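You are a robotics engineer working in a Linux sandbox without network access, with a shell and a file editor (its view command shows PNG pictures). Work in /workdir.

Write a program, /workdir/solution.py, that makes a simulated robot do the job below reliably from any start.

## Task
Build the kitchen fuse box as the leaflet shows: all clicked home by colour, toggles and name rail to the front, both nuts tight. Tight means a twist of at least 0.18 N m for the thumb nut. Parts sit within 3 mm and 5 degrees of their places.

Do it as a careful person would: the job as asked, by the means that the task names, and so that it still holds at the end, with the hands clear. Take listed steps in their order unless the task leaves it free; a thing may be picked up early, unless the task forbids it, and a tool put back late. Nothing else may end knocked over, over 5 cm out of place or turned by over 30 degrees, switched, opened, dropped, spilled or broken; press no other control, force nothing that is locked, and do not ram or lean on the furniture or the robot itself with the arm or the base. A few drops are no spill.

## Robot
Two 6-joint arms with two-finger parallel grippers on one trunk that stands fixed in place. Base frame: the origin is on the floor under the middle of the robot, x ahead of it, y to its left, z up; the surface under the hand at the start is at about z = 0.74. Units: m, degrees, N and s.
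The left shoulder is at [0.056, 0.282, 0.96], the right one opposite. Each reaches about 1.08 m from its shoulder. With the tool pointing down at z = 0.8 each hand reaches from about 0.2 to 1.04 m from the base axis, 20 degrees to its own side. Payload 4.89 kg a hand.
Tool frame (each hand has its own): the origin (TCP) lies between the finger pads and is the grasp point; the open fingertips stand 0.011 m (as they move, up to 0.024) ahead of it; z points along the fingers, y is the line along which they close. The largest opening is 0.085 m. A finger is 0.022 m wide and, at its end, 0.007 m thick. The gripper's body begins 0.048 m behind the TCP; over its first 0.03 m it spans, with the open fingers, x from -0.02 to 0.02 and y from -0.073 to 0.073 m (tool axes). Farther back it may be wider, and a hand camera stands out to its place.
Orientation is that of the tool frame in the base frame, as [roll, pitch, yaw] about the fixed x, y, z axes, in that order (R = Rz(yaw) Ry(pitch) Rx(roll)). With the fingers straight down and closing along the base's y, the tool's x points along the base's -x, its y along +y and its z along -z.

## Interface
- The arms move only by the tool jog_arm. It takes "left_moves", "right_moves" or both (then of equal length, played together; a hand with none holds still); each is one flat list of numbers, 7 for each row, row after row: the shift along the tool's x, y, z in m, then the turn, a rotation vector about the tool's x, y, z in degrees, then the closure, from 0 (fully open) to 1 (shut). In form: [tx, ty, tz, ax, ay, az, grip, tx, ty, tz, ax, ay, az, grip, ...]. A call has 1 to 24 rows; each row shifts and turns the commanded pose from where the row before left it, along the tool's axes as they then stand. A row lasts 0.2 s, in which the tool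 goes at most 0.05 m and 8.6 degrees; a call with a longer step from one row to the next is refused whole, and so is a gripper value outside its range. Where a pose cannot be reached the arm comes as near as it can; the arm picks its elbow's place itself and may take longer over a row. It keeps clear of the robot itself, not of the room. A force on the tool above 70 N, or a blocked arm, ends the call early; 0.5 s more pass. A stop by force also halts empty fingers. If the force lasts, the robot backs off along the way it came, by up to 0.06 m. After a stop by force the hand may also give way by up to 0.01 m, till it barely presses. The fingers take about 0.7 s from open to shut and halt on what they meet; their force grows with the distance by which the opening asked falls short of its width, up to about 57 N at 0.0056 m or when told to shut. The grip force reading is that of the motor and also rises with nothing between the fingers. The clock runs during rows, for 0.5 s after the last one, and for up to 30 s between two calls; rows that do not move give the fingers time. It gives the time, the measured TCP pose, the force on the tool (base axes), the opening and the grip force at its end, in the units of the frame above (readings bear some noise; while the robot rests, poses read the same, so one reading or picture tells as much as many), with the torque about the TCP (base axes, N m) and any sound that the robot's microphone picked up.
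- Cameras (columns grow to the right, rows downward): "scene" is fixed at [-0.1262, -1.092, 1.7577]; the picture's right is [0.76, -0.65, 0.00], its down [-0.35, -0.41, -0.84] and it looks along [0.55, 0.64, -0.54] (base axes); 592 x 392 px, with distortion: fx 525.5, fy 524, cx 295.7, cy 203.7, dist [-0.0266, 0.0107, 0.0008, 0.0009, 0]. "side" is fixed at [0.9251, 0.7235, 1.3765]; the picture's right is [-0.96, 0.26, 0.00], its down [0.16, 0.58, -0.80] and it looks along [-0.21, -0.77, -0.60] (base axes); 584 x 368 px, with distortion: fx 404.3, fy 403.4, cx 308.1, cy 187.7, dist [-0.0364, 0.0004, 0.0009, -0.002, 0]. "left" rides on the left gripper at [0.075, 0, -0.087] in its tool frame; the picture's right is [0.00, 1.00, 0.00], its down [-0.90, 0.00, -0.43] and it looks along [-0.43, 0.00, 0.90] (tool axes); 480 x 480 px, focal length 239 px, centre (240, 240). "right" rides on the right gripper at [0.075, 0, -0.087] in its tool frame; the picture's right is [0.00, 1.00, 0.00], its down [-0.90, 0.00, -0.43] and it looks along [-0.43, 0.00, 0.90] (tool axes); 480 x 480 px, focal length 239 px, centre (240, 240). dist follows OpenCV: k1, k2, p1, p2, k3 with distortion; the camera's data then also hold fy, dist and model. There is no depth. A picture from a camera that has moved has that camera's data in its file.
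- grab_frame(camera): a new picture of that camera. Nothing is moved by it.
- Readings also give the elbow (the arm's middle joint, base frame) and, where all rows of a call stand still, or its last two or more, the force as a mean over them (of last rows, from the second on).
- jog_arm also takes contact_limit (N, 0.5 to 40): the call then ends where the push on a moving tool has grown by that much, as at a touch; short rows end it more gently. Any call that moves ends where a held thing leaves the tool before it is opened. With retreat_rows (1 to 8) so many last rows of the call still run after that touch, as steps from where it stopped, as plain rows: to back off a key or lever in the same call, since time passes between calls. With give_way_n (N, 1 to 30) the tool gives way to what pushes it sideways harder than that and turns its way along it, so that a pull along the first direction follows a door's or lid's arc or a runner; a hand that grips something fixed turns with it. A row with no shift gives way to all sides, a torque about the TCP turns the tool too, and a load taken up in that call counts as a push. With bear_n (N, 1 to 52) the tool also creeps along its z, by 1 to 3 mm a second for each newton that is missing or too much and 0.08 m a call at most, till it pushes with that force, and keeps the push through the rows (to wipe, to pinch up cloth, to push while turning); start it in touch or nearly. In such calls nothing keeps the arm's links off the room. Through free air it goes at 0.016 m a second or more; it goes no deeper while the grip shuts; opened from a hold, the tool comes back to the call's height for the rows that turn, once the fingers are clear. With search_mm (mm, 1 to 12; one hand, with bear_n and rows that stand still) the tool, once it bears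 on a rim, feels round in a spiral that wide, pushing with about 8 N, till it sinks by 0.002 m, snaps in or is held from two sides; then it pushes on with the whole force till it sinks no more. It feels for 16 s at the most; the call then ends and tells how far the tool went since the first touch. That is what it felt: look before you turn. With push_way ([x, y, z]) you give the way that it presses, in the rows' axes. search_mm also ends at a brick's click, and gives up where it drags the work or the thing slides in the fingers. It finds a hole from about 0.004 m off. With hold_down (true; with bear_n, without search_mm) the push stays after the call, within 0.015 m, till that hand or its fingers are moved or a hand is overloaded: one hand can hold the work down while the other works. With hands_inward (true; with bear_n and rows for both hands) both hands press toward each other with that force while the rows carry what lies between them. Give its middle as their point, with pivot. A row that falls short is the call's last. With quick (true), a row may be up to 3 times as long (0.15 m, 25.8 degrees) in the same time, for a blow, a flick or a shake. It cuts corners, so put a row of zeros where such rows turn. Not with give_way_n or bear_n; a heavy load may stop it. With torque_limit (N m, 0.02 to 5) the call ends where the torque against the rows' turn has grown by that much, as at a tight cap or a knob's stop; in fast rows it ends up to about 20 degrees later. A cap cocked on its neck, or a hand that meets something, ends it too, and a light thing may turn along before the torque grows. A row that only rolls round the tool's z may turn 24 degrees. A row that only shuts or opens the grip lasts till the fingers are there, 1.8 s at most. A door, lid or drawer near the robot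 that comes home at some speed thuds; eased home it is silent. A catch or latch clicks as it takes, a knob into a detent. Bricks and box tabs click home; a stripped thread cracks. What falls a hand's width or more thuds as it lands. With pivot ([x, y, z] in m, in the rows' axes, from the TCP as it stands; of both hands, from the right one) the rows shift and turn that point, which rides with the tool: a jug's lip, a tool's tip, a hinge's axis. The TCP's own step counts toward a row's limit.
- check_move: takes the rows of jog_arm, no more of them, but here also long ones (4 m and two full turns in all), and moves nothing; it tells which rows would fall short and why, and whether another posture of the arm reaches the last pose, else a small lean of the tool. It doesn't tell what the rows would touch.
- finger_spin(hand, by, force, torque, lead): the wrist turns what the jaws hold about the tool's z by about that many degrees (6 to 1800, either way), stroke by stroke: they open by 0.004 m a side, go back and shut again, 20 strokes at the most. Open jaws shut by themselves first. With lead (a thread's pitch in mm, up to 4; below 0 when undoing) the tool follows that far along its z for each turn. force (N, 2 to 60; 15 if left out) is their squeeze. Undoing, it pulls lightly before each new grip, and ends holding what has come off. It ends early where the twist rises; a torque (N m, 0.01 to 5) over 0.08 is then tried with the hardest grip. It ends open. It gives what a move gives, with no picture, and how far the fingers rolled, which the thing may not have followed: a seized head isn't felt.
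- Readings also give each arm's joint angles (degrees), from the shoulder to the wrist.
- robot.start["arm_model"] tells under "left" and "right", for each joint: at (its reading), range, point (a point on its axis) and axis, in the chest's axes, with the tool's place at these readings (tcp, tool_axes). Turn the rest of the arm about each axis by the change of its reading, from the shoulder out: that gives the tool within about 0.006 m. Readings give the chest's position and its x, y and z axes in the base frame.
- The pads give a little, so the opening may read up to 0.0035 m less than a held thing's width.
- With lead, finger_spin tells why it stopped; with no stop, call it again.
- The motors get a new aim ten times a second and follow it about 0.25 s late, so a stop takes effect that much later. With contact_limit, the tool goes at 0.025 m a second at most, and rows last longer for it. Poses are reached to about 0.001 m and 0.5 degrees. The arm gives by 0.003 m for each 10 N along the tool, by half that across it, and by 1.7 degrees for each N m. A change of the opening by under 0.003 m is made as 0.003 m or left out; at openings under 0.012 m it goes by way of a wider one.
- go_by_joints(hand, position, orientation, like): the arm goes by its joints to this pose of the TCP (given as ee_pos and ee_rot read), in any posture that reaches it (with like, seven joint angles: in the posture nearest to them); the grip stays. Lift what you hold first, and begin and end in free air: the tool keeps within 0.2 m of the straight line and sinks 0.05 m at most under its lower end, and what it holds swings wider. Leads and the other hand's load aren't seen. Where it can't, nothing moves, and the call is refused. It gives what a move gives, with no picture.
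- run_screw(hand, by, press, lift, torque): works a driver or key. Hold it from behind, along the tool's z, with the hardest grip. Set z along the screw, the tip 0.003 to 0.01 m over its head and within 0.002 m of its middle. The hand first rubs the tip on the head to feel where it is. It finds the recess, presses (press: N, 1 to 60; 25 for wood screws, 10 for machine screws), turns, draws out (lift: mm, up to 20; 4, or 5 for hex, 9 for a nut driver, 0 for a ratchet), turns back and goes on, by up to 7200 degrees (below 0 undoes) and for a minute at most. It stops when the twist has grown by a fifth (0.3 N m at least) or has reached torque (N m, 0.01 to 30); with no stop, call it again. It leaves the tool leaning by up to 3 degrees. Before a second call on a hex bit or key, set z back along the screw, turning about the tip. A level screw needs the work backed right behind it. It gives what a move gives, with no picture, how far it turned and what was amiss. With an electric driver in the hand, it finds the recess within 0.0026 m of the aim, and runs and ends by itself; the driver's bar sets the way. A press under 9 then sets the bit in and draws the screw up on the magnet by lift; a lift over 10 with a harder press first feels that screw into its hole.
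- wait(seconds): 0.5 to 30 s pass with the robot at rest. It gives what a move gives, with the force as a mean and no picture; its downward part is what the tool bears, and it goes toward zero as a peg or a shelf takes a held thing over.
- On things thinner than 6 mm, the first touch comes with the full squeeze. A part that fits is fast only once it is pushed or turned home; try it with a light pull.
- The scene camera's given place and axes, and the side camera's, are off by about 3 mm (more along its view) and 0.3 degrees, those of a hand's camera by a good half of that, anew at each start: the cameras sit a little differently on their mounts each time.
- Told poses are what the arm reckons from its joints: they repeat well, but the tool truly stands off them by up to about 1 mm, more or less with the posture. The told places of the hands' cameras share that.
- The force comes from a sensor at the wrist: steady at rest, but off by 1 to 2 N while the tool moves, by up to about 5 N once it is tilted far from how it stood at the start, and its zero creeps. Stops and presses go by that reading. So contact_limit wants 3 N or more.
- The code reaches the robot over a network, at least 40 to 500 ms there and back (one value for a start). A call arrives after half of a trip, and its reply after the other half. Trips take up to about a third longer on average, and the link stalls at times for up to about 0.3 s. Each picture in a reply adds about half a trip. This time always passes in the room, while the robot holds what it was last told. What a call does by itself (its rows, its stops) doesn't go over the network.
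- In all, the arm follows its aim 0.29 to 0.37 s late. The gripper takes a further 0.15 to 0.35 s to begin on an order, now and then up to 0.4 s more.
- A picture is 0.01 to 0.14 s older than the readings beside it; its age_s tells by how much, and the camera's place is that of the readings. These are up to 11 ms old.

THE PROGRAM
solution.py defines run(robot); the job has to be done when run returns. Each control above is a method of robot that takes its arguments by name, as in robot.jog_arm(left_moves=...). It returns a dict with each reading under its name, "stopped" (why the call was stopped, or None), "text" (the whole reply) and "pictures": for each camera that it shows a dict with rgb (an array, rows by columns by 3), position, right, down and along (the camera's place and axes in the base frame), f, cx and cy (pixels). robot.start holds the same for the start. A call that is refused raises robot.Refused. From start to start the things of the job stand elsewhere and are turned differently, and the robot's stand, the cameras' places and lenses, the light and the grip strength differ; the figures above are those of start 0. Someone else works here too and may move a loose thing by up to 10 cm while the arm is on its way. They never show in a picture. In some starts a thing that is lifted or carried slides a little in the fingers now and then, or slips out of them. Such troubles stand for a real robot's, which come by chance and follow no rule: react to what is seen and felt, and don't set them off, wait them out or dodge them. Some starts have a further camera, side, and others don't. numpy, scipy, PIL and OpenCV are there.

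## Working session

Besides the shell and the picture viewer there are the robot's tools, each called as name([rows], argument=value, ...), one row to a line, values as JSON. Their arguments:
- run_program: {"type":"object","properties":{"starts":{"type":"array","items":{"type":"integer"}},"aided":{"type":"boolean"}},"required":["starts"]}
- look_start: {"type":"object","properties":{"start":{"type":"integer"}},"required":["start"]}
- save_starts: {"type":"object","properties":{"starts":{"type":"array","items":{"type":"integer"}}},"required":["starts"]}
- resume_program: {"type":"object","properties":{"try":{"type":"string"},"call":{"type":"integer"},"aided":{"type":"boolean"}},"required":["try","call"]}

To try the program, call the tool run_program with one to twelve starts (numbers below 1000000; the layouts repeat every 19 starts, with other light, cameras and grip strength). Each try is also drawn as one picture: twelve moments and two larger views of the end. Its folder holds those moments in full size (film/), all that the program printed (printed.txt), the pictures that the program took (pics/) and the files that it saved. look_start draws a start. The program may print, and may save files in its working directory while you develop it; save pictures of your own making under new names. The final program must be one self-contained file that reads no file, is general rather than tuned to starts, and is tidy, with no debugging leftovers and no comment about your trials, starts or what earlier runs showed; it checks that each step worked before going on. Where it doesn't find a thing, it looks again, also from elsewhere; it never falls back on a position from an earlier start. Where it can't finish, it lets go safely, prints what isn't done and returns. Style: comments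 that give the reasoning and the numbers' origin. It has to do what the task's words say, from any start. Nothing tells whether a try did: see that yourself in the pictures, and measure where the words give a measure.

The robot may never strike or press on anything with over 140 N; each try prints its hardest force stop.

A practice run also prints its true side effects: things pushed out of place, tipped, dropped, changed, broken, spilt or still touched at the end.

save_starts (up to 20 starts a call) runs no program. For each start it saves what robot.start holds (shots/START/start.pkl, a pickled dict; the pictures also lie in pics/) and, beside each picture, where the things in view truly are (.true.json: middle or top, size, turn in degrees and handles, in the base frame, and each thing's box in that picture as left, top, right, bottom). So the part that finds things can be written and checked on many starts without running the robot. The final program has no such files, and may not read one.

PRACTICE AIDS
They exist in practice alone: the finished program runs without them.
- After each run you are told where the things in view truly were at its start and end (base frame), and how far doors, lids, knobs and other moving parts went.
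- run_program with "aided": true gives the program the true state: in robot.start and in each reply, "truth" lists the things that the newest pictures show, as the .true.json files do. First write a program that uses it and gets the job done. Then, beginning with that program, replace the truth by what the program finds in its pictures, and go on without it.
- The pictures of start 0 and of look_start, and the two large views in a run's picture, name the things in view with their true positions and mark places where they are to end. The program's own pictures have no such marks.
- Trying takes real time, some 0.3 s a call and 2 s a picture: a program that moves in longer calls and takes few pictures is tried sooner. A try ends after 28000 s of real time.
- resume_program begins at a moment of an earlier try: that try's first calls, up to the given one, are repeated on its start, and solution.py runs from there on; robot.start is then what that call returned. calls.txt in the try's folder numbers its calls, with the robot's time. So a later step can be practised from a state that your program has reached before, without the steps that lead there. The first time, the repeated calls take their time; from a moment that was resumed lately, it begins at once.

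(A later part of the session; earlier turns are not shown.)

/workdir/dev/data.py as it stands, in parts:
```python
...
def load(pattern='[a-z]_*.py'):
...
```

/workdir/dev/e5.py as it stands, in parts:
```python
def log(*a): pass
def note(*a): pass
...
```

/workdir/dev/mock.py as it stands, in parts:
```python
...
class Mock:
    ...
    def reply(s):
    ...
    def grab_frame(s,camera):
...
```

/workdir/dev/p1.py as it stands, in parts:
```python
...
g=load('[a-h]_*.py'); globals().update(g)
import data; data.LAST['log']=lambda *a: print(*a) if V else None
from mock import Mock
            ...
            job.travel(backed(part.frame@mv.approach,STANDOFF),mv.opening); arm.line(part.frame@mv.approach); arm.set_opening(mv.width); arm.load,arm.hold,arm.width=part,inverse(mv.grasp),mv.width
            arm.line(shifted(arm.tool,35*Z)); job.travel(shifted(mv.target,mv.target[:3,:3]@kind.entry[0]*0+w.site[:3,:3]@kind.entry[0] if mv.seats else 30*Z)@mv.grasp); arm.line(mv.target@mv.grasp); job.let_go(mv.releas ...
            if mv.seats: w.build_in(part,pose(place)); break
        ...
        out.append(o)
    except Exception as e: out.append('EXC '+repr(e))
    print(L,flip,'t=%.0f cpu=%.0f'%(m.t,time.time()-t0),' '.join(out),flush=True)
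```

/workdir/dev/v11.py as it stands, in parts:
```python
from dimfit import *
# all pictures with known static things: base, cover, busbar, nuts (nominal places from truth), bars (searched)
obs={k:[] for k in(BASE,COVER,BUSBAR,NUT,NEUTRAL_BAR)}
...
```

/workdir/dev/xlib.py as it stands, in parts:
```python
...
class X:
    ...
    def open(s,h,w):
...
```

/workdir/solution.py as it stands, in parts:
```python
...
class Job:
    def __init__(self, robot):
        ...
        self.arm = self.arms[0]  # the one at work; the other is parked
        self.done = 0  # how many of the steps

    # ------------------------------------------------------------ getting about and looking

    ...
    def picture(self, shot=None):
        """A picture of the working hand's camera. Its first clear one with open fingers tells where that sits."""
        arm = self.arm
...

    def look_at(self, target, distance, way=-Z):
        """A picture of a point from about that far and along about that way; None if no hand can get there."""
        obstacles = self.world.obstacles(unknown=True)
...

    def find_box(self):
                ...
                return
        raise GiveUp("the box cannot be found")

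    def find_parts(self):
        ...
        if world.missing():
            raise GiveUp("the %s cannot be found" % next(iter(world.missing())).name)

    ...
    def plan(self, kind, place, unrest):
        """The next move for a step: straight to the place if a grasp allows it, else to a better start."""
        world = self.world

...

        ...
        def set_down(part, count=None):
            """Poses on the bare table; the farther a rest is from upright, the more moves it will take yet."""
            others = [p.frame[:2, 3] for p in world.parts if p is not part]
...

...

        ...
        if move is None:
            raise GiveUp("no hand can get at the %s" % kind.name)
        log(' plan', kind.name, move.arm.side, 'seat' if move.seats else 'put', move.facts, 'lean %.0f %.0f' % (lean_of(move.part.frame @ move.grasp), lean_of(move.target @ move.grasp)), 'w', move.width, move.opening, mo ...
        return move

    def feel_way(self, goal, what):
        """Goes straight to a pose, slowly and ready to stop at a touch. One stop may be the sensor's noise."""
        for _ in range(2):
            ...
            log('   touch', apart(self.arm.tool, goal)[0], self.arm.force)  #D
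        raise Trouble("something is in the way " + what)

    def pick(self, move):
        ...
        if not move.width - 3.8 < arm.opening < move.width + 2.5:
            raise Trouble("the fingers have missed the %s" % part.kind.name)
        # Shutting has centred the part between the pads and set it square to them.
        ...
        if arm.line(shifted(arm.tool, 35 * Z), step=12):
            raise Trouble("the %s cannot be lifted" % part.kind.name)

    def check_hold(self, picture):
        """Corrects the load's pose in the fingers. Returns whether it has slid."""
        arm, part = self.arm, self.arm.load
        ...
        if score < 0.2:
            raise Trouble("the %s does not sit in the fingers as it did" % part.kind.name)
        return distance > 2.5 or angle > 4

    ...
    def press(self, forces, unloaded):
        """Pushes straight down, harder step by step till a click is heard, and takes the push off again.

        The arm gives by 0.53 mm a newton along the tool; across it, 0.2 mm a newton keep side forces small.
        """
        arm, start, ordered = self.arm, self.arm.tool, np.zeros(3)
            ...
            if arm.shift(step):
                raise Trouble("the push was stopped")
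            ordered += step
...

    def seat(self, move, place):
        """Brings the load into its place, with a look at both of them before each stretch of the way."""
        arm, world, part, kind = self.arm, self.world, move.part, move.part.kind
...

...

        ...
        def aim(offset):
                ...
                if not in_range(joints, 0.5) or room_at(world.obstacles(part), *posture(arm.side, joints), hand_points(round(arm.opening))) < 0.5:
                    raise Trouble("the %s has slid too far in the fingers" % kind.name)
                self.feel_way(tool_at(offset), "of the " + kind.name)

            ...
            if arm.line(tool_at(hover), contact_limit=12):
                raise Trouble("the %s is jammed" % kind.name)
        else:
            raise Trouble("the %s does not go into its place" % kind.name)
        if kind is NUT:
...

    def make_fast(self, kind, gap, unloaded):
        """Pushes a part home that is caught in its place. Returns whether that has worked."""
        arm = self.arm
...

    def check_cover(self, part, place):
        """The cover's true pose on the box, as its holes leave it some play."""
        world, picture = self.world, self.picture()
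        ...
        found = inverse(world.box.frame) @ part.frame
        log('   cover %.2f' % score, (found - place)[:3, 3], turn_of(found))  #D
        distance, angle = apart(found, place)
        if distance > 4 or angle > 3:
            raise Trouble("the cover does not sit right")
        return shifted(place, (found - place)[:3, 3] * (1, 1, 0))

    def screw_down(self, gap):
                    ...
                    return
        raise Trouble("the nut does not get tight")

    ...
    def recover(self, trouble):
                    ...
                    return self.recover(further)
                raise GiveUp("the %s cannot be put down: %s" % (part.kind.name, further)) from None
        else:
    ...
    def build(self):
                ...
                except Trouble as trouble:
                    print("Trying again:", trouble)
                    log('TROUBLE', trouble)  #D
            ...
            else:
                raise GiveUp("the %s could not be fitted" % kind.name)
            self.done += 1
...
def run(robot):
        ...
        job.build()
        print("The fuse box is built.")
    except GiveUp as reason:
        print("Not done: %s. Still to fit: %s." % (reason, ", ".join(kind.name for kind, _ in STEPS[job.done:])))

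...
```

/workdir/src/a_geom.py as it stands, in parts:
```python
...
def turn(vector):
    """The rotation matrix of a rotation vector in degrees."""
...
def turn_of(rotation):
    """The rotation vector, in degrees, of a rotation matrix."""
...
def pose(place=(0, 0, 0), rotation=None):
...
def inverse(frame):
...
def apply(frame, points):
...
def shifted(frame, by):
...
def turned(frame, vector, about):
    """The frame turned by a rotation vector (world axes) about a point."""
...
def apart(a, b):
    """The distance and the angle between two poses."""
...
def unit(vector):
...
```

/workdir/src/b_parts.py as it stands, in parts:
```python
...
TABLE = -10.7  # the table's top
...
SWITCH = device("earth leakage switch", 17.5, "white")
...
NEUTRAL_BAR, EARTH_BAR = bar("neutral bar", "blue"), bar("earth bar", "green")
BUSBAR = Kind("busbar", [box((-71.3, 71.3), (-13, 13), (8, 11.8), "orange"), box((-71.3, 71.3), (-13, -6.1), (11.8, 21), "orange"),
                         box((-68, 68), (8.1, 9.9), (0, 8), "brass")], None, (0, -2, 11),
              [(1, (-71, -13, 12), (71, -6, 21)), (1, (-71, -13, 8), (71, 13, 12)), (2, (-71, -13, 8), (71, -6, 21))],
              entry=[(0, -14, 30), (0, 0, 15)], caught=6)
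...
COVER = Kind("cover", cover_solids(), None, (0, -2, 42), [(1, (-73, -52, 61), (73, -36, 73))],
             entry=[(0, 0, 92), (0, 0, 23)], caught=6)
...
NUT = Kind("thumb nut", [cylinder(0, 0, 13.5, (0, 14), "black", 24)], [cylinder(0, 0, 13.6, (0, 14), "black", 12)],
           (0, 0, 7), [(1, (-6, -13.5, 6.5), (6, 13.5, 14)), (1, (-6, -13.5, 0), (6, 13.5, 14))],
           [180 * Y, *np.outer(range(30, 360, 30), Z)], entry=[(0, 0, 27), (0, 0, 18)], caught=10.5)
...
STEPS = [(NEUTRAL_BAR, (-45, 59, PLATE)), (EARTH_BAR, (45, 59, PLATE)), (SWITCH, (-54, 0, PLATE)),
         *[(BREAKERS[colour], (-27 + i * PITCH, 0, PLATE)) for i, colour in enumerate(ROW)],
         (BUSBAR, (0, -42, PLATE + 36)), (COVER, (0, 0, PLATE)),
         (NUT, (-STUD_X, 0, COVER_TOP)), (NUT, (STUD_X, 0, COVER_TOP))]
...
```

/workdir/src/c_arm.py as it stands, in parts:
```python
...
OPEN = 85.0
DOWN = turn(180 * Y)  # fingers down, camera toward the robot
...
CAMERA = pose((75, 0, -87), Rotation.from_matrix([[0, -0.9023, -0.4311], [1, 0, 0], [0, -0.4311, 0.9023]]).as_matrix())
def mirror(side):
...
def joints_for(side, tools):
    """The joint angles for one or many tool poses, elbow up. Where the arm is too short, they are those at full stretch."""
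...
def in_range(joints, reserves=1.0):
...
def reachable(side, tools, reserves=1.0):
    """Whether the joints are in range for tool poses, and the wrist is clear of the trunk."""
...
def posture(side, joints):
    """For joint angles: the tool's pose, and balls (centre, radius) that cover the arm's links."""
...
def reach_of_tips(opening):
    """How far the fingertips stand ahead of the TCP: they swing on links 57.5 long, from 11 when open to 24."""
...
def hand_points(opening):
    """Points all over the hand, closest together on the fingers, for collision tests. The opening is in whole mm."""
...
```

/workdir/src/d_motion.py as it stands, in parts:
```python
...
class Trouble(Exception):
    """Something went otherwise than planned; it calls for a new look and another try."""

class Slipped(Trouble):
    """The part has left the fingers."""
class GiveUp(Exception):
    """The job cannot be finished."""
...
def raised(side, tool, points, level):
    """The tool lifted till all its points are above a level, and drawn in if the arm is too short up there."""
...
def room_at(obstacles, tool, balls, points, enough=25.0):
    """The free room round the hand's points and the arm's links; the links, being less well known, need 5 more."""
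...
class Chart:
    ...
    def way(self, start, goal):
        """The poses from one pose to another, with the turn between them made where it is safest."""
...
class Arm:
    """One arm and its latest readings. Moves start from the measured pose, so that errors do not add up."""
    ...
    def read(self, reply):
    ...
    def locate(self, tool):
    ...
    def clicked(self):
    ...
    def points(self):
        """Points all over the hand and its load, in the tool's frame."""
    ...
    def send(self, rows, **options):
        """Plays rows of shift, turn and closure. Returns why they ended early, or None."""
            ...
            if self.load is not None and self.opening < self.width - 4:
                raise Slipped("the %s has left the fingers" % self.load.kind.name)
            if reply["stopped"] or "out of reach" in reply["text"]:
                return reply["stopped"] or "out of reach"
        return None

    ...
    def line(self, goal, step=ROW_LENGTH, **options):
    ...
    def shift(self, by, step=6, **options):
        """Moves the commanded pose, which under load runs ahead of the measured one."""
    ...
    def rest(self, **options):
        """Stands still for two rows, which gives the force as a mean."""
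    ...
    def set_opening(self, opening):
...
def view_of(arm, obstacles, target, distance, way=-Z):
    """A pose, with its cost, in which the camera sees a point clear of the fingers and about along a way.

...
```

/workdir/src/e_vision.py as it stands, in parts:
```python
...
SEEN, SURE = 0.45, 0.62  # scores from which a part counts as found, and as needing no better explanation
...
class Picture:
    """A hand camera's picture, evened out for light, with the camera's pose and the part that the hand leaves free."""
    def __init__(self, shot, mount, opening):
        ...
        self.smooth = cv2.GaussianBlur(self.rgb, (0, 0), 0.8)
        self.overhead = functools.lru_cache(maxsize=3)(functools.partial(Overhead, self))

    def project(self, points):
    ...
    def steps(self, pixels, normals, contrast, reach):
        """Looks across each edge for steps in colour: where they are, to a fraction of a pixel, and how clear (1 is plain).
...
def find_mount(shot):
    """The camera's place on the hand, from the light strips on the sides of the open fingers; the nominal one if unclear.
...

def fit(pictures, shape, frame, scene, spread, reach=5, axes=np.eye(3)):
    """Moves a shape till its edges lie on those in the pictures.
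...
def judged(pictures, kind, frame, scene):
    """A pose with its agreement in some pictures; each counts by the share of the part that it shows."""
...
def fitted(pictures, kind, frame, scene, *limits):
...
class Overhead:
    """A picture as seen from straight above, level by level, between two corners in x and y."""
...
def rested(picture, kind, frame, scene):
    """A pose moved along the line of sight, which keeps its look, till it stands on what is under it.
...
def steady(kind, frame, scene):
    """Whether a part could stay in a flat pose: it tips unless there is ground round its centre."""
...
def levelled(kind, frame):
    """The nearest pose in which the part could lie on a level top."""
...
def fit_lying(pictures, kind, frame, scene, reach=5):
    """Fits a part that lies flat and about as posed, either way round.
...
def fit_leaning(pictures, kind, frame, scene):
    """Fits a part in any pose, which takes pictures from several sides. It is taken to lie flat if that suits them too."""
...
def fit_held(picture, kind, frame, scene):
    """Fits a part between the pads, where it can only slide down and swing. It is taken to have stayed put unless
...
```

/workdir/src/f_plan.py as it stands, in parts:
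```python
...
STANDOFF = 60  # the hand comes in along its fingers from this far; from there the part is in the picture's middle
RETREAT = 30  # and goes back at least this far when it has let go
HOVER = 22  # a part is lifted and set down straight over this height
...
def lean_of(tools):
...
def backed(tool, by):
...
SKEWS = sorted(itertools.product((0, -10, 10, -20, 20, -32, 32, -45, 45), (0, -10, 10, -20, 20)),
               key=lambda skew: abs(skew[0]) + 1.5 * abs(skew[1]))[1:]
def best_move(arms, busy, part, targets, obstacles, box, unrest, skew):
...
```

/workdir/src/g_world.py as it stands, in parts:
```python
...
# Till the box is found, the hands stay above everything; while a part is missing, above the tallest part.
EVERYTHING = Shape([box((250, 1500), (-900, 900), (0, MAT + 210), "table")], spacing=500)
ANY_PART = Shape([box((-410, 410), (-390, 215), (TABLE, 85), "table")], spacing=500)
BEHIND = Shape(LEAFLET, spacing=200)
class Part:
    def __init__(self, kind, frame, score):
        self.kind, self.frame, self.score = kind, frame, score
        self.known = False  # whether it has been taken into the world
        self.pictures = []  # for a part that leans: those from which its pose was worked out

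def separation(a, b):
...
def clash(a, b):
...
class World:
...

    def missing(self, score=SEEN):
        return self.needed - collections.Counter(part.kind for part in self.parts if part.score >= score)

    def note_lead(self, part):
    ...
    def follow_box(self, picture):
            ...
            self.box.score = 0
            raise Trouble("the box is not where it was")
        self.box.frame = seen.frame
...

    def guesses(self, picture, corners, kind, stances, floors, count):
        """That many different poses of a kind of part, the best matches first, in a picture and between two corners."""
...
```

```bash
cd /workdir; python - <<'E'
p='src/e_vision.py'; s=open(p).read()
s=s.replace("        self.overhead = functools.lru_cache(maxsize=3)(functools.partial(Overhead, self))\n","")
open(p,'w').write(s)
p='src/g_world.py'; s=open(p).read()
s=s.replace("        self.known = False  # whether it has been taken into the world\n","")
s=s[:s.index('    def guesses(')]+'''    def guesses(self, overheads, kind, stances, count):
        """That many different poses of a kind of part whose templates match, the best first."""
        matches = [match for overhead in overheads for stance in stances for match in overhead.matches(kind, stance, self.needed[kind] + 2)]
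        scene, frames = self.scene(), []
        for match, frame in sorted(matches, key=lambda match: -match[0])[:12 * count]:
            if match > 0.55 and len(frames) < count:
                frame = rested(overheads[0].picture, kind, frame, scene)
                alike = any(np.less(apart(frame @ pose(kind.centre), other @ twin @ pose(kind.centre)), (10, 20)).all()
                            for other in frames for twin in kind.twins)
                if not alike and frame[2, 3] > MAT + TABLE - 15 and not any(clash(Part(kind, frame, 0), other) for other in self.parts):
                    frames.append(frame)
        return frames

    def accept(self, pictures, found, known=()):
        """Takes the best explanations first; each new one has to hold with the others in the scene."""
        for part in sorted([*known, *found], key=lambda part: -part.score - 0.05 * (part in known)):
            if part.score >= SEEN and self.missing()[part.kind] and not any(clash(part, other) for other in [self.box] + self.parts):
                if part in known or min(judged(pictures, part.kind, part.frame, self.scene())[:2]) > 0.42:
                    self.parts.append(part)
                    if part not in known: log('   found', part.kind.name, '%.2f' % part.score, apply(inverse(self.site) @ part.frame, part.kind.shape.middle), 'up', part.frame[2, :3])  #D
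        if not self.missing():
            self.leads.clear()

    def search(self, picture, contested=(), usual=False):
        """Looks for missing parts that lie flat, and for a better pose for those contested parts that are in doubt.

        usual: only as they are laid out for work, which is upright or, for some, on the side.
        """
        doubtful = [part for part in contested if part in self.parts and part.score < SURE and not part.pictures]
        self.parts = [part for part in self.parts if part not in doubtful]
        scene, corners, found = self.scene(), apply(self.site, [(-450, -430, 0), (450, 300, 0)]), []
        overhead = Overhead(picture, corners.min(0), corners.max(0), MAT)
        for kind in self.missing():
            stances = range({SWITCH: 3, NEUTRAL_BAR: 2, EARTH_BAR: 2}.get(kind, 1) if usual else len(kind.rests))
            for frame in self.guesses([overhead], kind, stances, 5):
                score, share, frame = fit_lying([picture], kind, frame, scene)
                found.append(Part(kind, frame, score * min(1, 0.3 + share) * (share > 0.5)))
        self.accept([picture], found, doubtful)
        for part in found:
            if part in self.parts and not steady(part.kind, part.frame, self.scene(part)):
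                self.lose(part)

    def search_closely(self, pictures, place):
        """Looks for the missing parts round a place, however they may have fallen, in pictures from several sides.

        The many ways of leaning are tried only where no flat pose explains the pictures well.
        """
        overheads, found = [Overhead(pictures[0], place - 170, place + 170, MAT + floor) for floor in (0, 28, 75)], []
        for leaning in (False, True):
            self.parts = [part for part in self.parts if part not in found or part.score > SURE]
            scene = self.scene()
            for kind in self.missing():
                stances = range(len(kind.rests), len(kind.stances)) if leaning else range(len(kind.rests))
                for frame in self.guesses(overheads[:3 - leaning], kind, stances, 16 if leaning else 8):
                    score, share, frame = fit_leaning(pictures, kind, frame, scene)
                    supported = apart(frame, rested(pictures[0], kind, frame, scene))[0] < 7
                    found.append(Part(kind, frame, score * supported))
                    if apart(frame, levelled(kind, frame))[1] > 1 or not steady(kind, frame, scene):
                        found[-1].pictures = pictures
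            self.accept(pictures, [part for part in found if part not in self.parts])
'''
open(p,'w').write(s)
p='src/d_motion.py'; s=open(p).read()
s=s.replace('''class Slipped(Trouble):''','''class Changed(Trouble):
    """Things are not as they were seen; the plan itself was not at fault."""


class Slipped(Changed):''')
s=s.replace('''            if reply["stopped"] or "out of reach" in reply["text"]:
                return reply["stopped"] or "out of reach"
''','''            if "out of reach" in reply["text"]:
                log('   REACH', [l for l in reply["text"].splitlines() if "reach" in l], joints_for(self.side, self.tool))  #D
                raise Trouble("the %s hand has fallen short" % self.side)
            if reply["stopped"]:
                return reply["stopped"]
''')
open(p,'w').write(s)
E
cat > src/h_job.py <<'E'


# ---------------------------------------------------------------------------------------------------- the job

PARK = np.array((430, -620, 1090))  # for the right hand: beside the table, out of the other arm's way
SET_DOWN = [(x, -225, TABLE) for x in (0, -150, 150)]  # the bare table in front of the board, in the box's frame
# Where to look for parts, in the box's frame: the first three views cover the board, the rest also the table.
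LOOKOUTS = [(250, 15), (0, 50), (-250, 25), (-270, -90), (0, -130), (250, -130), (200, 130), (-130, 150), (200, -270), (-200, -270)]
SIGHTS = [-Z] + [unit((x, y, -2.4)) for x, y in ((1, 0.9), (1, -0.9), (-1, 0))]  # the ways to look at a fallen part
TIGHT = 0.27  # N m: half as much again as the task asks for


class Job:
    def __init__(self, robot):
        self.robot, self.world = robot, World()
        self.arms = [Arm(robot, side) for side in ("left", "right")]
        self.arm = self.arms[0]  # the one at work; the other is parked
        self.done = 0  # how many of the steps

    # ------------------------------------------------------------ getting about and looking

    def travel(self, goal, opening=None):
        self.arm.travel(goal, self.world.obstacles(self.arm.load), self.world.site, opening)

    def fly(self, goal):
        """Takes the empty hand to a pose, all the way above any part that may lie unseen."""
        arm = self.arm
        above = raised(arm.side, arm.tool, arm.points(), MAT + TALLEST + 18)
        if above is not None and apart(above, arm.tool)[0] > 3:
            arm.line(above, step=30)
        arm.travel(goal, self.world.obstacles(unknown=True), self.world.site, OPEN)

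    def park(self):
        self.fly(pose(PARK * mirror(self.arm.side), DOWN))

    def use(self, arm):
        if arm is not self.arm:
            self.park()
            self.arm = arm

    def picture(self, shot=None):
        """A picture of the working hand's camera. Its first clear one with open fingers tells where that sits."""
        arm = self.arm
        shot = shot or self.robot.grab_frame(camera=arm.side)["pictures"][arm.side]
        if arm.mount is CAMERA and arm.opening > OPEN - 1:
            arm.mount = find_mount(shot)
        picture = Picture(shot, arm.mount, arm.opening)
        arm.locate(picture.tool)
        note(self, picture)  #D
        return picture

    def look_at(self, target, distance, way=-Z):
        """A picture of a point from about that far and along about that way; None if no hand can get there."""
        obstacles = self.world.obstacles(unknown=True)
        views = [(*view_of(arm, obstacles, np.array(target, float), distance, way), arm) for arm in self.arms]
        _, tool, arm = min(views, key=lambda view: view[0] + (0 if view[2] is self.arm else 90))
        if tool is None:
            return None
        self.use(arm)
        self.fly(tool)
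        return self.picture()

    def find_box(self):
        world = self.world
        targets = [(740, 0), (880, 0), (560, 0), (700, 220), (700, -220)]
        for x, y in targets if world.site is None else [world.box.frame[:2, 3]] + targets:
            picture = self.look_at((x, y, MAT), 480 if world.site is None else 380)
            if picture is not None:
                world.find_box(picture)
            if world.box.score:
                if world.site is None:
                    world.site = world.box.frame
                return
        raise GiveUp("the box cannot be found")

    def inspect(self, place):
        """Looks at a place from several sides, for parts that have fallen or been knocked over there."""
        pictures = [picture for picture in (self.look_at((*place, MAT + 20), 270, way) for way in SIGHTS) if picture is not None]
        log('  inspect', apply(inverse(self.world.site), (*place, MAT))[:2], len(pictures))  #D
        if pictures:
            self.world.review(pictures[0])
            self.world.search_closely(pictures, np.array(place))

    def find_parts(self, kind):
        """Looks from one place after another for all that is missing, and most closely for the kind needed next."""
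        world = self.world
        lookouts = apply(world.site, [(x, y, 0) for x, y in LOOKOUTS])
        if not self.done and not world.parts:
            for target in lookouts[:3]:
                picture = self.look_at(target, 320)
                if picture is not None:
                    world.search(picture, world.parts, usual=True)
        for target in [*lookouts[3:], *lookouts[:3]]:
            for _ in range(3):
                if world.leads:
                    self.inspect(world.leads.pop(0))
            picture = self.look_at(target, 270) if world.missing() else None
            if picture is not None:
                world.review(picture)
                world.search(picture, world.parts)
        for target in lookouts:
            if not world.at_hand(kind):
                self.inspect(target[:2])
        world.leads.clear()

    # ------------------------------------------------------------ moving a part

    def free_spots(self, part):
        others = [other.frame[:2, 3] for other in self.world.parts if other is not part]
        return [spot for spot in apply(self.world.site, SET_DOWN) if all(np.linalg.norm(spot[:2] - other) > 120 for other in others)]

    def plan(self, kind, place, unrest):
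        """The next move for a step: straight to the place if a grasp allows it, else to a better start."""
        world = self.world

        def cheapest(parts, targets, box=None, skew=(0, 0)):
            moves = [best_move(self.arms, self.arm, part, targets(part), world.obstacles(part), box, unrest, skew) for part in parts]
            return min((move for move in moves if move), key=lambda move: move.cost, default=None)

        def home(part):
            return [(world.box.frame @ place @ twin, 0) for twin in kind.twins if twin[2, 2] > 0]

        def set_down(part, count=None):
            """Poses on the bare table; the farther a rest is from upright, the more moves it will take yet."""
            rests = part.kind.rests[part.kind is BUSBAR:][:count]  # the busbar stands upright only in its rest
            return [(pose(spot, turn(yaw * Z)) @ rest, 0.04 * np.linalg.norm(spot - part.frame[:3, 3]) + 60 * (1 - rest[2, 2]))
                    for spot in self.free_spots(part) for yaw in ((90, 270) if part.kind is COVER else range(0, 360, 30)) for rest in rests]

        def choices():
            wanted = world.at_hand(kind)
            yield cheapest(wanted, home, world.box.frame)
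            yield cheapest(wanted, lambda part: set_down(part, 1))
            yield cheapest(wanted, set_down)
            for skew in SKEWS:
                yield cheapest(wanted, set_down, skew=skew)
            # Last of all, a neighbour is taken away that hems the part in or, if it is not to be seen, may lie on it.
            gaps = {other: separation(wanted[0], other) if wanted else 100 * (not other.pictures) for other in world.parts if other not in wanted}
            for other in sorted(gaps, key=gaps.get):
                if gaps[other] < 100 and other.kind is not NUT:
                    yield cheapest([other], set_down)

        # A part that has fallen on to the box is in the way of the others.
        strays = [part for part in world.parts if part.kind is not kind and separation(part, world.box) < 3]
        move = cheapest(strays, set_down) or next((move for move in choices() if move), None)
        if move is None:
            raise GiveUp(("no hand can get at the %s" if world.at_hand(kind) else "the %s cannot be found") % kind.name)
        log(' plan', move.part.kind.name, move.arm.side, 'seat' if move.seats else 'put', move.facts, 'lean %.0f %.0f' % (lean_of(move.part.frame @ move.grasp), lean_of(move.target @ move.grasp)), 'w', move.width, move.opening, move.release, 'tip', apply(move.grasp, reach_of_tips(move.width) * Z))  #D
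        return move

    def feel_way(self, goal, what):
        """Goes straight to a pose, slowly and ready to stop at a touch. One stop may be the sensor's noise."""
        for _ in range(2):
            if not self.arm.line(goal, contact_limit=6) or apart(self.arm.tool, goal)[0] < 3:
                return
            log('   touch', apart(self.arm.tool, goal)[0], self.arm.force)  #D
        raise Trouble("something is in the way " + what)

    def pick(self, move):
        self.use(move.arm)
        arm, world, part, planned = self.arm, self.world, move.part, move.part.frame
        self.travel(backed(planned @ move.approach, STANDOFF), move.opening)
        picture = self.picture()
        world.review(picture, part)
        if world.leads or part.score < SURE:
            world.search(picture, [part])
        distance, angle = apart(planned, part.frame)
        if world.leads or part not in world.parts or distance > 6 or angle > 7:
            raise Changed("things round the %s are not as they were seen" % part.kind.name)
        goal, self.touched = part.frame @ move.approach, part
        if distance > 1.5 or angle > 2:
            arm.line(backed(goal, STANDOFF - 15))
        self.feel_way(goal, "of the fingers")
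        arm.set_opening(0)
        log('   shut', arm.opening, arm.force)  #D
        if not move.width - 3.8 < arm.opening < move.width + 2.5:
            raise Trouble("the fingers have missed the %s" % part.kind.name)
        # Shutting has centred the part between the pads and set it square to them.
        hold = inverse(arm.tool) @ part.frame
        hold = turned(hold, np.degrees(np.cross(hold[:3, :3] @ move.grasp[:3, 1], Y)), 15 * Z)
        arm.load, arm.width, part.pictures = part, move.width, []
        arm.hold = shifted(hold, -apply(hold, move.grasp[:3, 3])[1] * Y)
        lifted = shifted(arm.tool, HOVER * Z)
        if arm.line(lifted, contact_limit=9) and arm.line(lifted, contact_limit=9):  # the first stop may be its weight
            arm.load = None
            raise Trouble("the %s cannot be lifted" % part.kind.name)

    def check_hold(self, picture):
        """Corrects the load's pose in the fingers. Returns whether it has slid."""
        arm, part = self.arm, self.arm.load
        score, _, frame = fit_held(picture, part.kind, part.frame, self.world.scene(part))
        distance, angle = apart(part.frame, frame)
        if score < 0.2:
            raise Trouble("the %s does not sit in the fingers as it did" % part.kind.name)
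        arm.hold, part.frame = inverse(arm.tool) @ frame, frame
        return distance > 2.5 or angle > 4

    def let_go(self, opening):
        self.arm.load = None
        self.arm.set_opening(opening)
        self.arm.line(backed(self.arm.tool, RETREAT), step=16)

    def lower(self, goal):
        """Lowers the load toward a pose till it stands. A touch that comes early, as after a slide, has to come twice."""
        arm = self.arm
        for _ in range(4):
            height = arm.tool[2, 3]
            if not arm.line(shifted(goal, -7 * Z), contact_limit=4) or not goal[2, 3] + 3 < arm.tool[2, 3] < height - 1.5:
                return

    def put(self, target, opening):
        """Sets the load down on the table."""
        arm, part = self.arm, self.arm.load
        self.travel(shifted(target, HOVER * Z) @ inverse(arm.hold))
        self.lower(target @ inverse(arm.hold))
        log('   put', (part.frame - target)[:3, 3], arm.force)  #D
        self.let_go(opening)
        part.frame = pose((*part.frame[:2, 3], target[2, 3]), target[:3, :3])

    def press(self, forces, unloaded):
        """Pushes straight down, harder step by step till a click is heard, and takes the push off again.

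        The arm gives by 0.53 mm a newton along the tool; across it, 0.2 mm a newton keep side forces small.
        """
        arm, start, ordered = self.arm, self.arm.tool, np.zeros(3)
        for force in forces:
            if arm.clicked():
                break
            lack, along = force * Z - (arm.force - unloaded), arm.tool[:3, 2]
            step = -0.2 * lack - 0.33 * along * (along @ lack)
            if arm.shift(step):
                raise Trouble("the push was stopped")
            ordered += step
            log('   press', force, arm.force - unloaded, (arm.tool - start)[:3, 3], arm.heard)  #D
        arm.shift((arm.tool - start)[:3, 3] - ordered, step=9)

    def seat(self, move, place):
        """Brings the load into its place, with a look at both of them before each stretch of the way."""
        arm, world, part, kind = self.arm, self.world, move.part, move.part.kind
        spot = min((place @ twin for twin in kind.twins), key=lambda spot: apart(world.box.frame @ spot, move.target)[1])

        def tool_at(offset):
            return world.box.frame @ shifted(spot, offset) @ inverse(arm.hold)

        def gap():
            return (inverse(world.box.frame) @ part.frame)[2, 3] - spot[2, 3]

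        def aim(offset):
            picture = self.picture()
            world.follow_box(picture)
            if self.check_hold(picture):
                joints = joints_for(arm.side, tool_at(0))
                if not in_range(joints, 0.5) or room_at(world.obstacles(part), *posture(arm.side, joints), hand_points(round(arm.opening))) < 0.5:
                    raise Changed("the %s has slid too far in the fingers" % kind.name)
            for _ in range(2):
                if np.linalg.norm((tool_at(offset) - arm.tool)[:3, 3] * (1, 1, 0.2)) > 0.45:
                    self.feel_way(tool_at(offset), "of the " + kind.name)

        hover = kind.entry[-1]
        self.travel(tool_at(kind.entry[0]))
        aim(kind.entry[0])
        for offset in kind.entry[1:]:
            self.feel_way(tool_at(offset), "of the " + kind.name)
        for nudge in ((0, 0, 0), (0, 0, 0), (1, 1, 0), (-1, -1, 0)):
            aim(hover + nudge)
            arm.rest()
            unloaded, arm.heard = arm.force, ""
            arm.line(tool_at(np.add(nudge, -4 * Z)), contact_limit=4)
            log('   contact', (inverse(world.box.frame) @ part.frame - spot)[:3, 3], arm.force - unloaded)  #D
            if gap() > kind.caught:
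                why = arm.rest(bear_n=9, search_mm=3, push_way=(-arm.tool[2, :3]).tolist())
                log('   searched', (inverse(world.box.frame) @ part.frame - spot)[:3, 3], why)  #D
            if gap() < kind.caught and self.make_fast(kind, gap, unloaded):
                break
            if arm.line(tool_at(hover), contact_limit=12):
                arm.load = None
                raise Trouble("the %s is jammed" % kind.name)
        else:
            raise Trouble("the %s does not go into its place" % kind.name)
        if kind is NUT:
            self.screw_down(place)
        self.let_go(move.release)
        self.picture()  #D
        world.build_in(part, self.check_cover(part, place) if kind is COVER else place)

    def make_fast(self, kind, gap, unloaded):
        """Pushes a part home that is caught in its place. Returns whether that has worked."""
        arm = self.arm
        if kind is NUT:
            return True
        if kind is COVER:  # it has no catch and only has to sit on the plate
            self.press((6, 12), unloaded)
            return gap() < 2.5
        self.press((14, 26, 37, 47, 56, 58), unloaded)  # the task gives 5 to 45 N for such fits
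        # Unheard, it counts as home only if it withstands a light pull.
        return arm.clicked() or (gap() < 1.5 and bool(arm.shift(6 * Z, contact_limit=3.5)) and gap() < 2)

    def check_cover(self, part, place):
        """The cover's true pose on the box, as its holes leave it some play."""
        world = self.world
        score, _, part.frame = fitted([self.picture()], COVER, part.frame, world.scene(part), (2, 2, 2, 1, 1, 1), 5)
        found = inverse(world.box.frame) @ part.frame
        log('   cover %.2f' % score, (found - place)[:3, 3], turn_of(found))  #D
        distance, angle = apart(found, place)
        if score < 0.3 or distance > 4.5 or angle > 3:
            raise Trouble("the cover does not sit right")
        return shifted(place, (found - place)[:3, 3] * (1, 1, 0))

    def screw_down(self, place):
        arm, nut = self.arm, self.arm.load
        sense = np.sign(joints_for(arm.side, arm.tool @ pose(rotation=turn(Z)))[5] - joints_for(arm.side, arm.tool)[5])
        axis, final = apply(nut.frame, NUT.centre), (self.world.box.frame @ place)[2, 3]
        height, arm.load = axis[2] - 7 - final, None
        loose = 1 - 36 / OPEN
        arm.set_opening(36)
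        upright = turned(arm.tool, np.degrees(np.cross(arm.tool[:3, 2], -Z)), axis)
        arm.line(pose((*axis[:2], final + height + 7 + reach_of_tips(27)), upright[:3, :3]))
        log('   nut', height, arm.tool[:3, 3] - axis, arm.torque)  #D
        turned_by = 0
        for stroke in range(14):
            back = -166 - sense * joints_for(arm.side, arm.tool)[5]
            count = int(abs(back) / 23.9) + 1
            arm.send([[0, 0, 0, 0, 0, 0, loose]] + [[0, 0, 0, 0, 0, back / count, loose]] * count + [[0, 0, 0, 0, 0, 0, loose], [0, 0, 0, 0, 0, 0, 1], [0, 0, 0.92, 0, 0, 0, 1]])
            arm.closure = 1
            log('   regrip', arm.opening, arm.force, arm.torque, arm.tool[:3, 3] - axis)  #D
            before = joints_for(arm.side, arm.tool)[5]
            rate = 23.7 if turned_by < (min(height, 7.9) - 2.2) * 360 else 5
            if rate == 5 and place[0, 3] > 0:
                for i in range(3):
                    r = self.robot.finger_spin(hand=arm.side, by=900, force=30, torque=TIGHT, lead=1.0); arm.read(r)
                    log('   spin', r['text'].splitlines()[-2:], r['stopped'], [l for l in r['text'].splitlines() if 'roll' in l or 'heard' in l], arm.tool[:3, 3] - axis)
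                    self.picture()
                    if r['stopped']: break
                arm.set_opening(36); j = sense * joints_for(arm.side, arm.tool)[5]
                if j > 100: arm.send([[0, 0, 0, 0, 0, -20, loose]] * 5)
                arm.set_opening(0); stopped = True
            else:
                stopped = arm.send([[0, 0, 0, 0, 0, rate, 1]] * int(332 / rate), torque_limit=0.08)
            turned_by += sense * (joints_for(arm.side, arm.tool)[5] - before)
            log('   stroke', turned_by, stopped, arm.force, arm.torque, arm.tool[:3, 3] - axis, arm.heard)  #D
            self.picture()  #D
            if stopped:
                for i in range(25):
                    arm.send([[0, 0, 0, 0, 0, 1.5, 1]])
                    log('   tighten', joints_for(arm.side, arm.tool)[5], arm.torque.round(3).tolist(), arm.heard)  #D
                    if arm.torque[2] > 0.4 or abs(joints_for(arm.side, arm.tool)[5]) > 172:
                        break
                if arm.torque[2] > 0.3:
                    return
        raise Trouble("the nut does not get tight")

    # ------------------------------------------------------------ the steps

    def set_aside(self, rotation):
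        """Puts the load down on the bare table, turned as it was meant to be."""
        arm, part = self.arm, self.arm.load
        corners, centre = part.kind.bulk.corners @ rotation.T, rotation @ part.kind.centre
        targets = [pose(spot - (*centre[:2], corners[:, 2].min()), rotation) for spot in self.free_spots(part)]
        target = next((target for target in targets if reachable(arm.side, target @ inverse(arm.hold), 0.5)), None)
        if target is None:
            raise GiveUp("there is no place to put the %s down" % part.kind.name)
        self.put(target, arm.width + 8)

    def recover(self, move):
        """Leaves the hand empty and clear of things after a try that has failed. What it has touched is looked for anew."""
        arm, world = self.arm, self.world
        for _ in range(3):
            try:
                if arm.load is not None:
                    self.set_aside(move.target[:3, :3])
                elif arm.opening > 3 and self.touched is not None:
                    self.let_go(min(OPEN, arm.opening + 8 * (arm.closure == 1)))
                break
            except Trouble as trouble:
                log('TROUBLE again', trouble)  #D
        if arm.load is not None:
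            raise GiveUp("the %s cannot be put down" % arm.load.kind.name)
        if self.touched in world.parts:
            world.lose(self.touched)

    def fit_in(self, kind, place):
        """One of the leaflet's steps. The unrest grows with each plan that has failed."""
        world, unrest = self.world, 0
        for _ in range(20):
            move = self.touched = None
            try:
                if not world.box.score:
                    self.find_box()
                if world.leads or not world.at_hand(kind):
                    self.find_parts(kind)
                move = self.plan(kind, place, unrest)
                self.pick(move)
                if move.seats:
                    return self.seat(move, place)
                self.put(move.target, move.release)
            except Trouble as trouble:
                print("Trying again:", trouble)
                log('TROUBLE', trouble)  #D
                unrest += 0 if isinstance(trouble, Changed) else 6
                self.recover(move)
        raise GiveUp("the %s could not be fitted" % kind.name)

    def build(self):
        for self.arm in self.arms:
            self.picture(self.robot.start["pictures"][self.arm.side])
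            if self.arm is self.arms[0]:
                self.park()
        for kind, place in STEPS:
            log('STEP', kind.name)  #D
            self.fit_in(kind, pose(place))
            self.done += 1

    def withdraw(self):
        """Gets the hand clear; what it still holds is first lowered till it stands on something."""
        arm = self.arm
        if arm.load is not None:
            with contextlib.suppress(Trouble):
                self.lower(shifted(arm.tool, (MAT + TABLE - apply(arm.load.frame, arm.load.kind.bulk.corners)[:, 2].min()) * Z))
            self.let_go(min(OPEN, arm.width + 8))
        self.park()


def run(robot):
    job = Job(robot)
    try:
        job.build()
        print("The fuse box is built.")
    except (GiveUp, Trouble, robot.Refused) as reason:
        print("Not done: %s. Still to fit: %s." % (reason, ", ".join(kind.name for kind, _ in STEPS[job.done:])))
    with contextlib.suppress(Trouble, robot.Refused):
        job.withdraw()
E
python - <<'E'
p='/workdir/src/g_world.py'; s=open(p).read()
s=s.replace('''EVERYTHING = Shape''','''TALLEST = 85
EVERYTHING = Shape''').replace("(TABLE, 85)","(TABLE, TALLEST)")
s=s.replace('''    def missing(self, score=SEEN):
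        return self.needed - collections.Counter(part.kind for part in self.parts if part.score >= score)
''','''    def at_hand(self, kind):
        return [part for part in self.parts if part.kind is kind]

    def missing(self):
        return self.needed - collections.Counter(part.kind for part in self.parts)
''')
s=s.replace('raise Trouble("the box is not where it was")','raise Changed("the box is not where it was")')
open(p,'w').write(s)
p='/workdir/src/d_motion.py'; s=open(p).read()
s=s.replace('''                raise Slipped("the %s has left the fingers" % self.load.kind.name)''','''                name, self.load = self.load.kind.name, None
                raise Changed("the %s has left the fingers" % name)''')
s=s.replace('''class Slipped(Changed):
    """The part has left the fingers."""


''','')
open(p,'w').write(s)
p='/workdir/src/h_job.py'; s=open(p).read()
s=s.replace("        self.done = 0  # how many of the steps\n","        self.done = 0  # how many of the steps\n        self.touched = None  # the part that the present try has come close to\n")
open(p,'w').write(s)
p='/workdir/dev/p1.py'; s=open(p).read()
s=s.replace("job.travel(shifted(mv.target,mv.target[:3,:3]@kind.entry[0]*0+w.site[:3,:3]@kind.entry[0] if mv.seats else 30*Z)@mv.grasp)","job.travel(shifted(mv.target,w.site[:3,:3]@kind.entry[0] if mv.seats else HOVER*Z)@mv.grasp)").replace("shifted(arm.tool,35*Z)","shifted(arm.tool,HOVER*Z)")
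s=s.replace("data.LAST['log']=lambda *a: print(*a) if V else None","CAR=[]; data.LAST['log']=lambda *a: (CAR.append(a[1]) if a[0]=='   carry' else None, print(*a) if V else None)")
s=s.replace("job.let_go(mv.release);","job.let_go(mv.release); o+=str(CAR[-1]).replace(' ','').replace('(','[').replace(')',']');")
s=s.replace("except Exception as e: out.append('EXC '+repr(e))","except Exception as e:\n        out.append('EXC '+repr(e))\n        if V: raise")
open(p,'w').write(s)
E
cd dev; export OMP_NUM_THREADS=1 OPENBLAS_NUM_THREADS=1; time python p1.py 0,9
```

```text
0 0 t=296 cpu=13 L40/50(146)[38,78]L0/0(22)[31,65] L10/10(115)[30,68]L40/50(99)[22,25]L0/0(22)[24,65] L60/30(131)[35,50] R0/0(54)[32,92] R0/0(20)[27,50] R0/0(22)[24,50] R0/0(20)[25,50] R0/0(37)[30,50] R0/0(21)[23,50] L0/0(52)[27,92] L0/0(22)[26,118] L0/0(30)[13,118] L0/0(32)[39,118]
0 1 t=316 cpu=10 R10/10(114)[28,52]R60/30(98)[27,28]R0/0(22)[25,65] R10/10(114)[31,68]R40/50(99)[26,27]R0/0(22)[28,68] R30/60(87)[26,49]R0/0(19)[41,50] R0/0(21)[32,92] R0/0(20)[27,50] R0/0(22)[24,50] R0/0(20)[25,50] R0/0(37)[30,50] R0/0(21)[23,50] L0/0(52)[27,92] L0/0(22)[26,118] L0/0(30)[13,118] L0/0(32)[39,118]
9 0 t=326 cpu=11 R10/10(133)NoneR40/50(99)[26,27]R10/10(48)[32,65] R40/40(154)[32,68]R60/30(98)[22,22]R0/0(23)[30,65] R40/50(73)[26,49]R0/0(18)[37,50] R0/0(21)[32,92] R0/0(20)[29,50] R0/0(21)[23,50] R0/0(20)[27,50] R0/0(36)[30,50] R0/0(21)[22,50] L0/0(58)[30,92] L10/10(51)[20,118] L0/0(31)[14,118] R0/0(61)[35,118]
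9 1 t=314 cpu=10 R10/10(133)NoneR40/50(99)[24,28]R10/10(49)[29,65] R40/40(156)[32,68]R60/30(95)[25,26]R0/0(22)[24,65] R40/50(71)[27,39]R0/0(14)[21,50] R0/0(21)[32,92] R0/0(20)[29,50] R0/0(21)[23,50] R0/0(20)[27,50] R0/0(36)[30,50] R0/0(21)[22,50] L0/0(58)[30,92] L10/10(51)[20,118] L0/0(31)[14,118] R0/0(61)[35,118]
real	0m45.068s
user	0m43.645s
sys	0m1.287s
```

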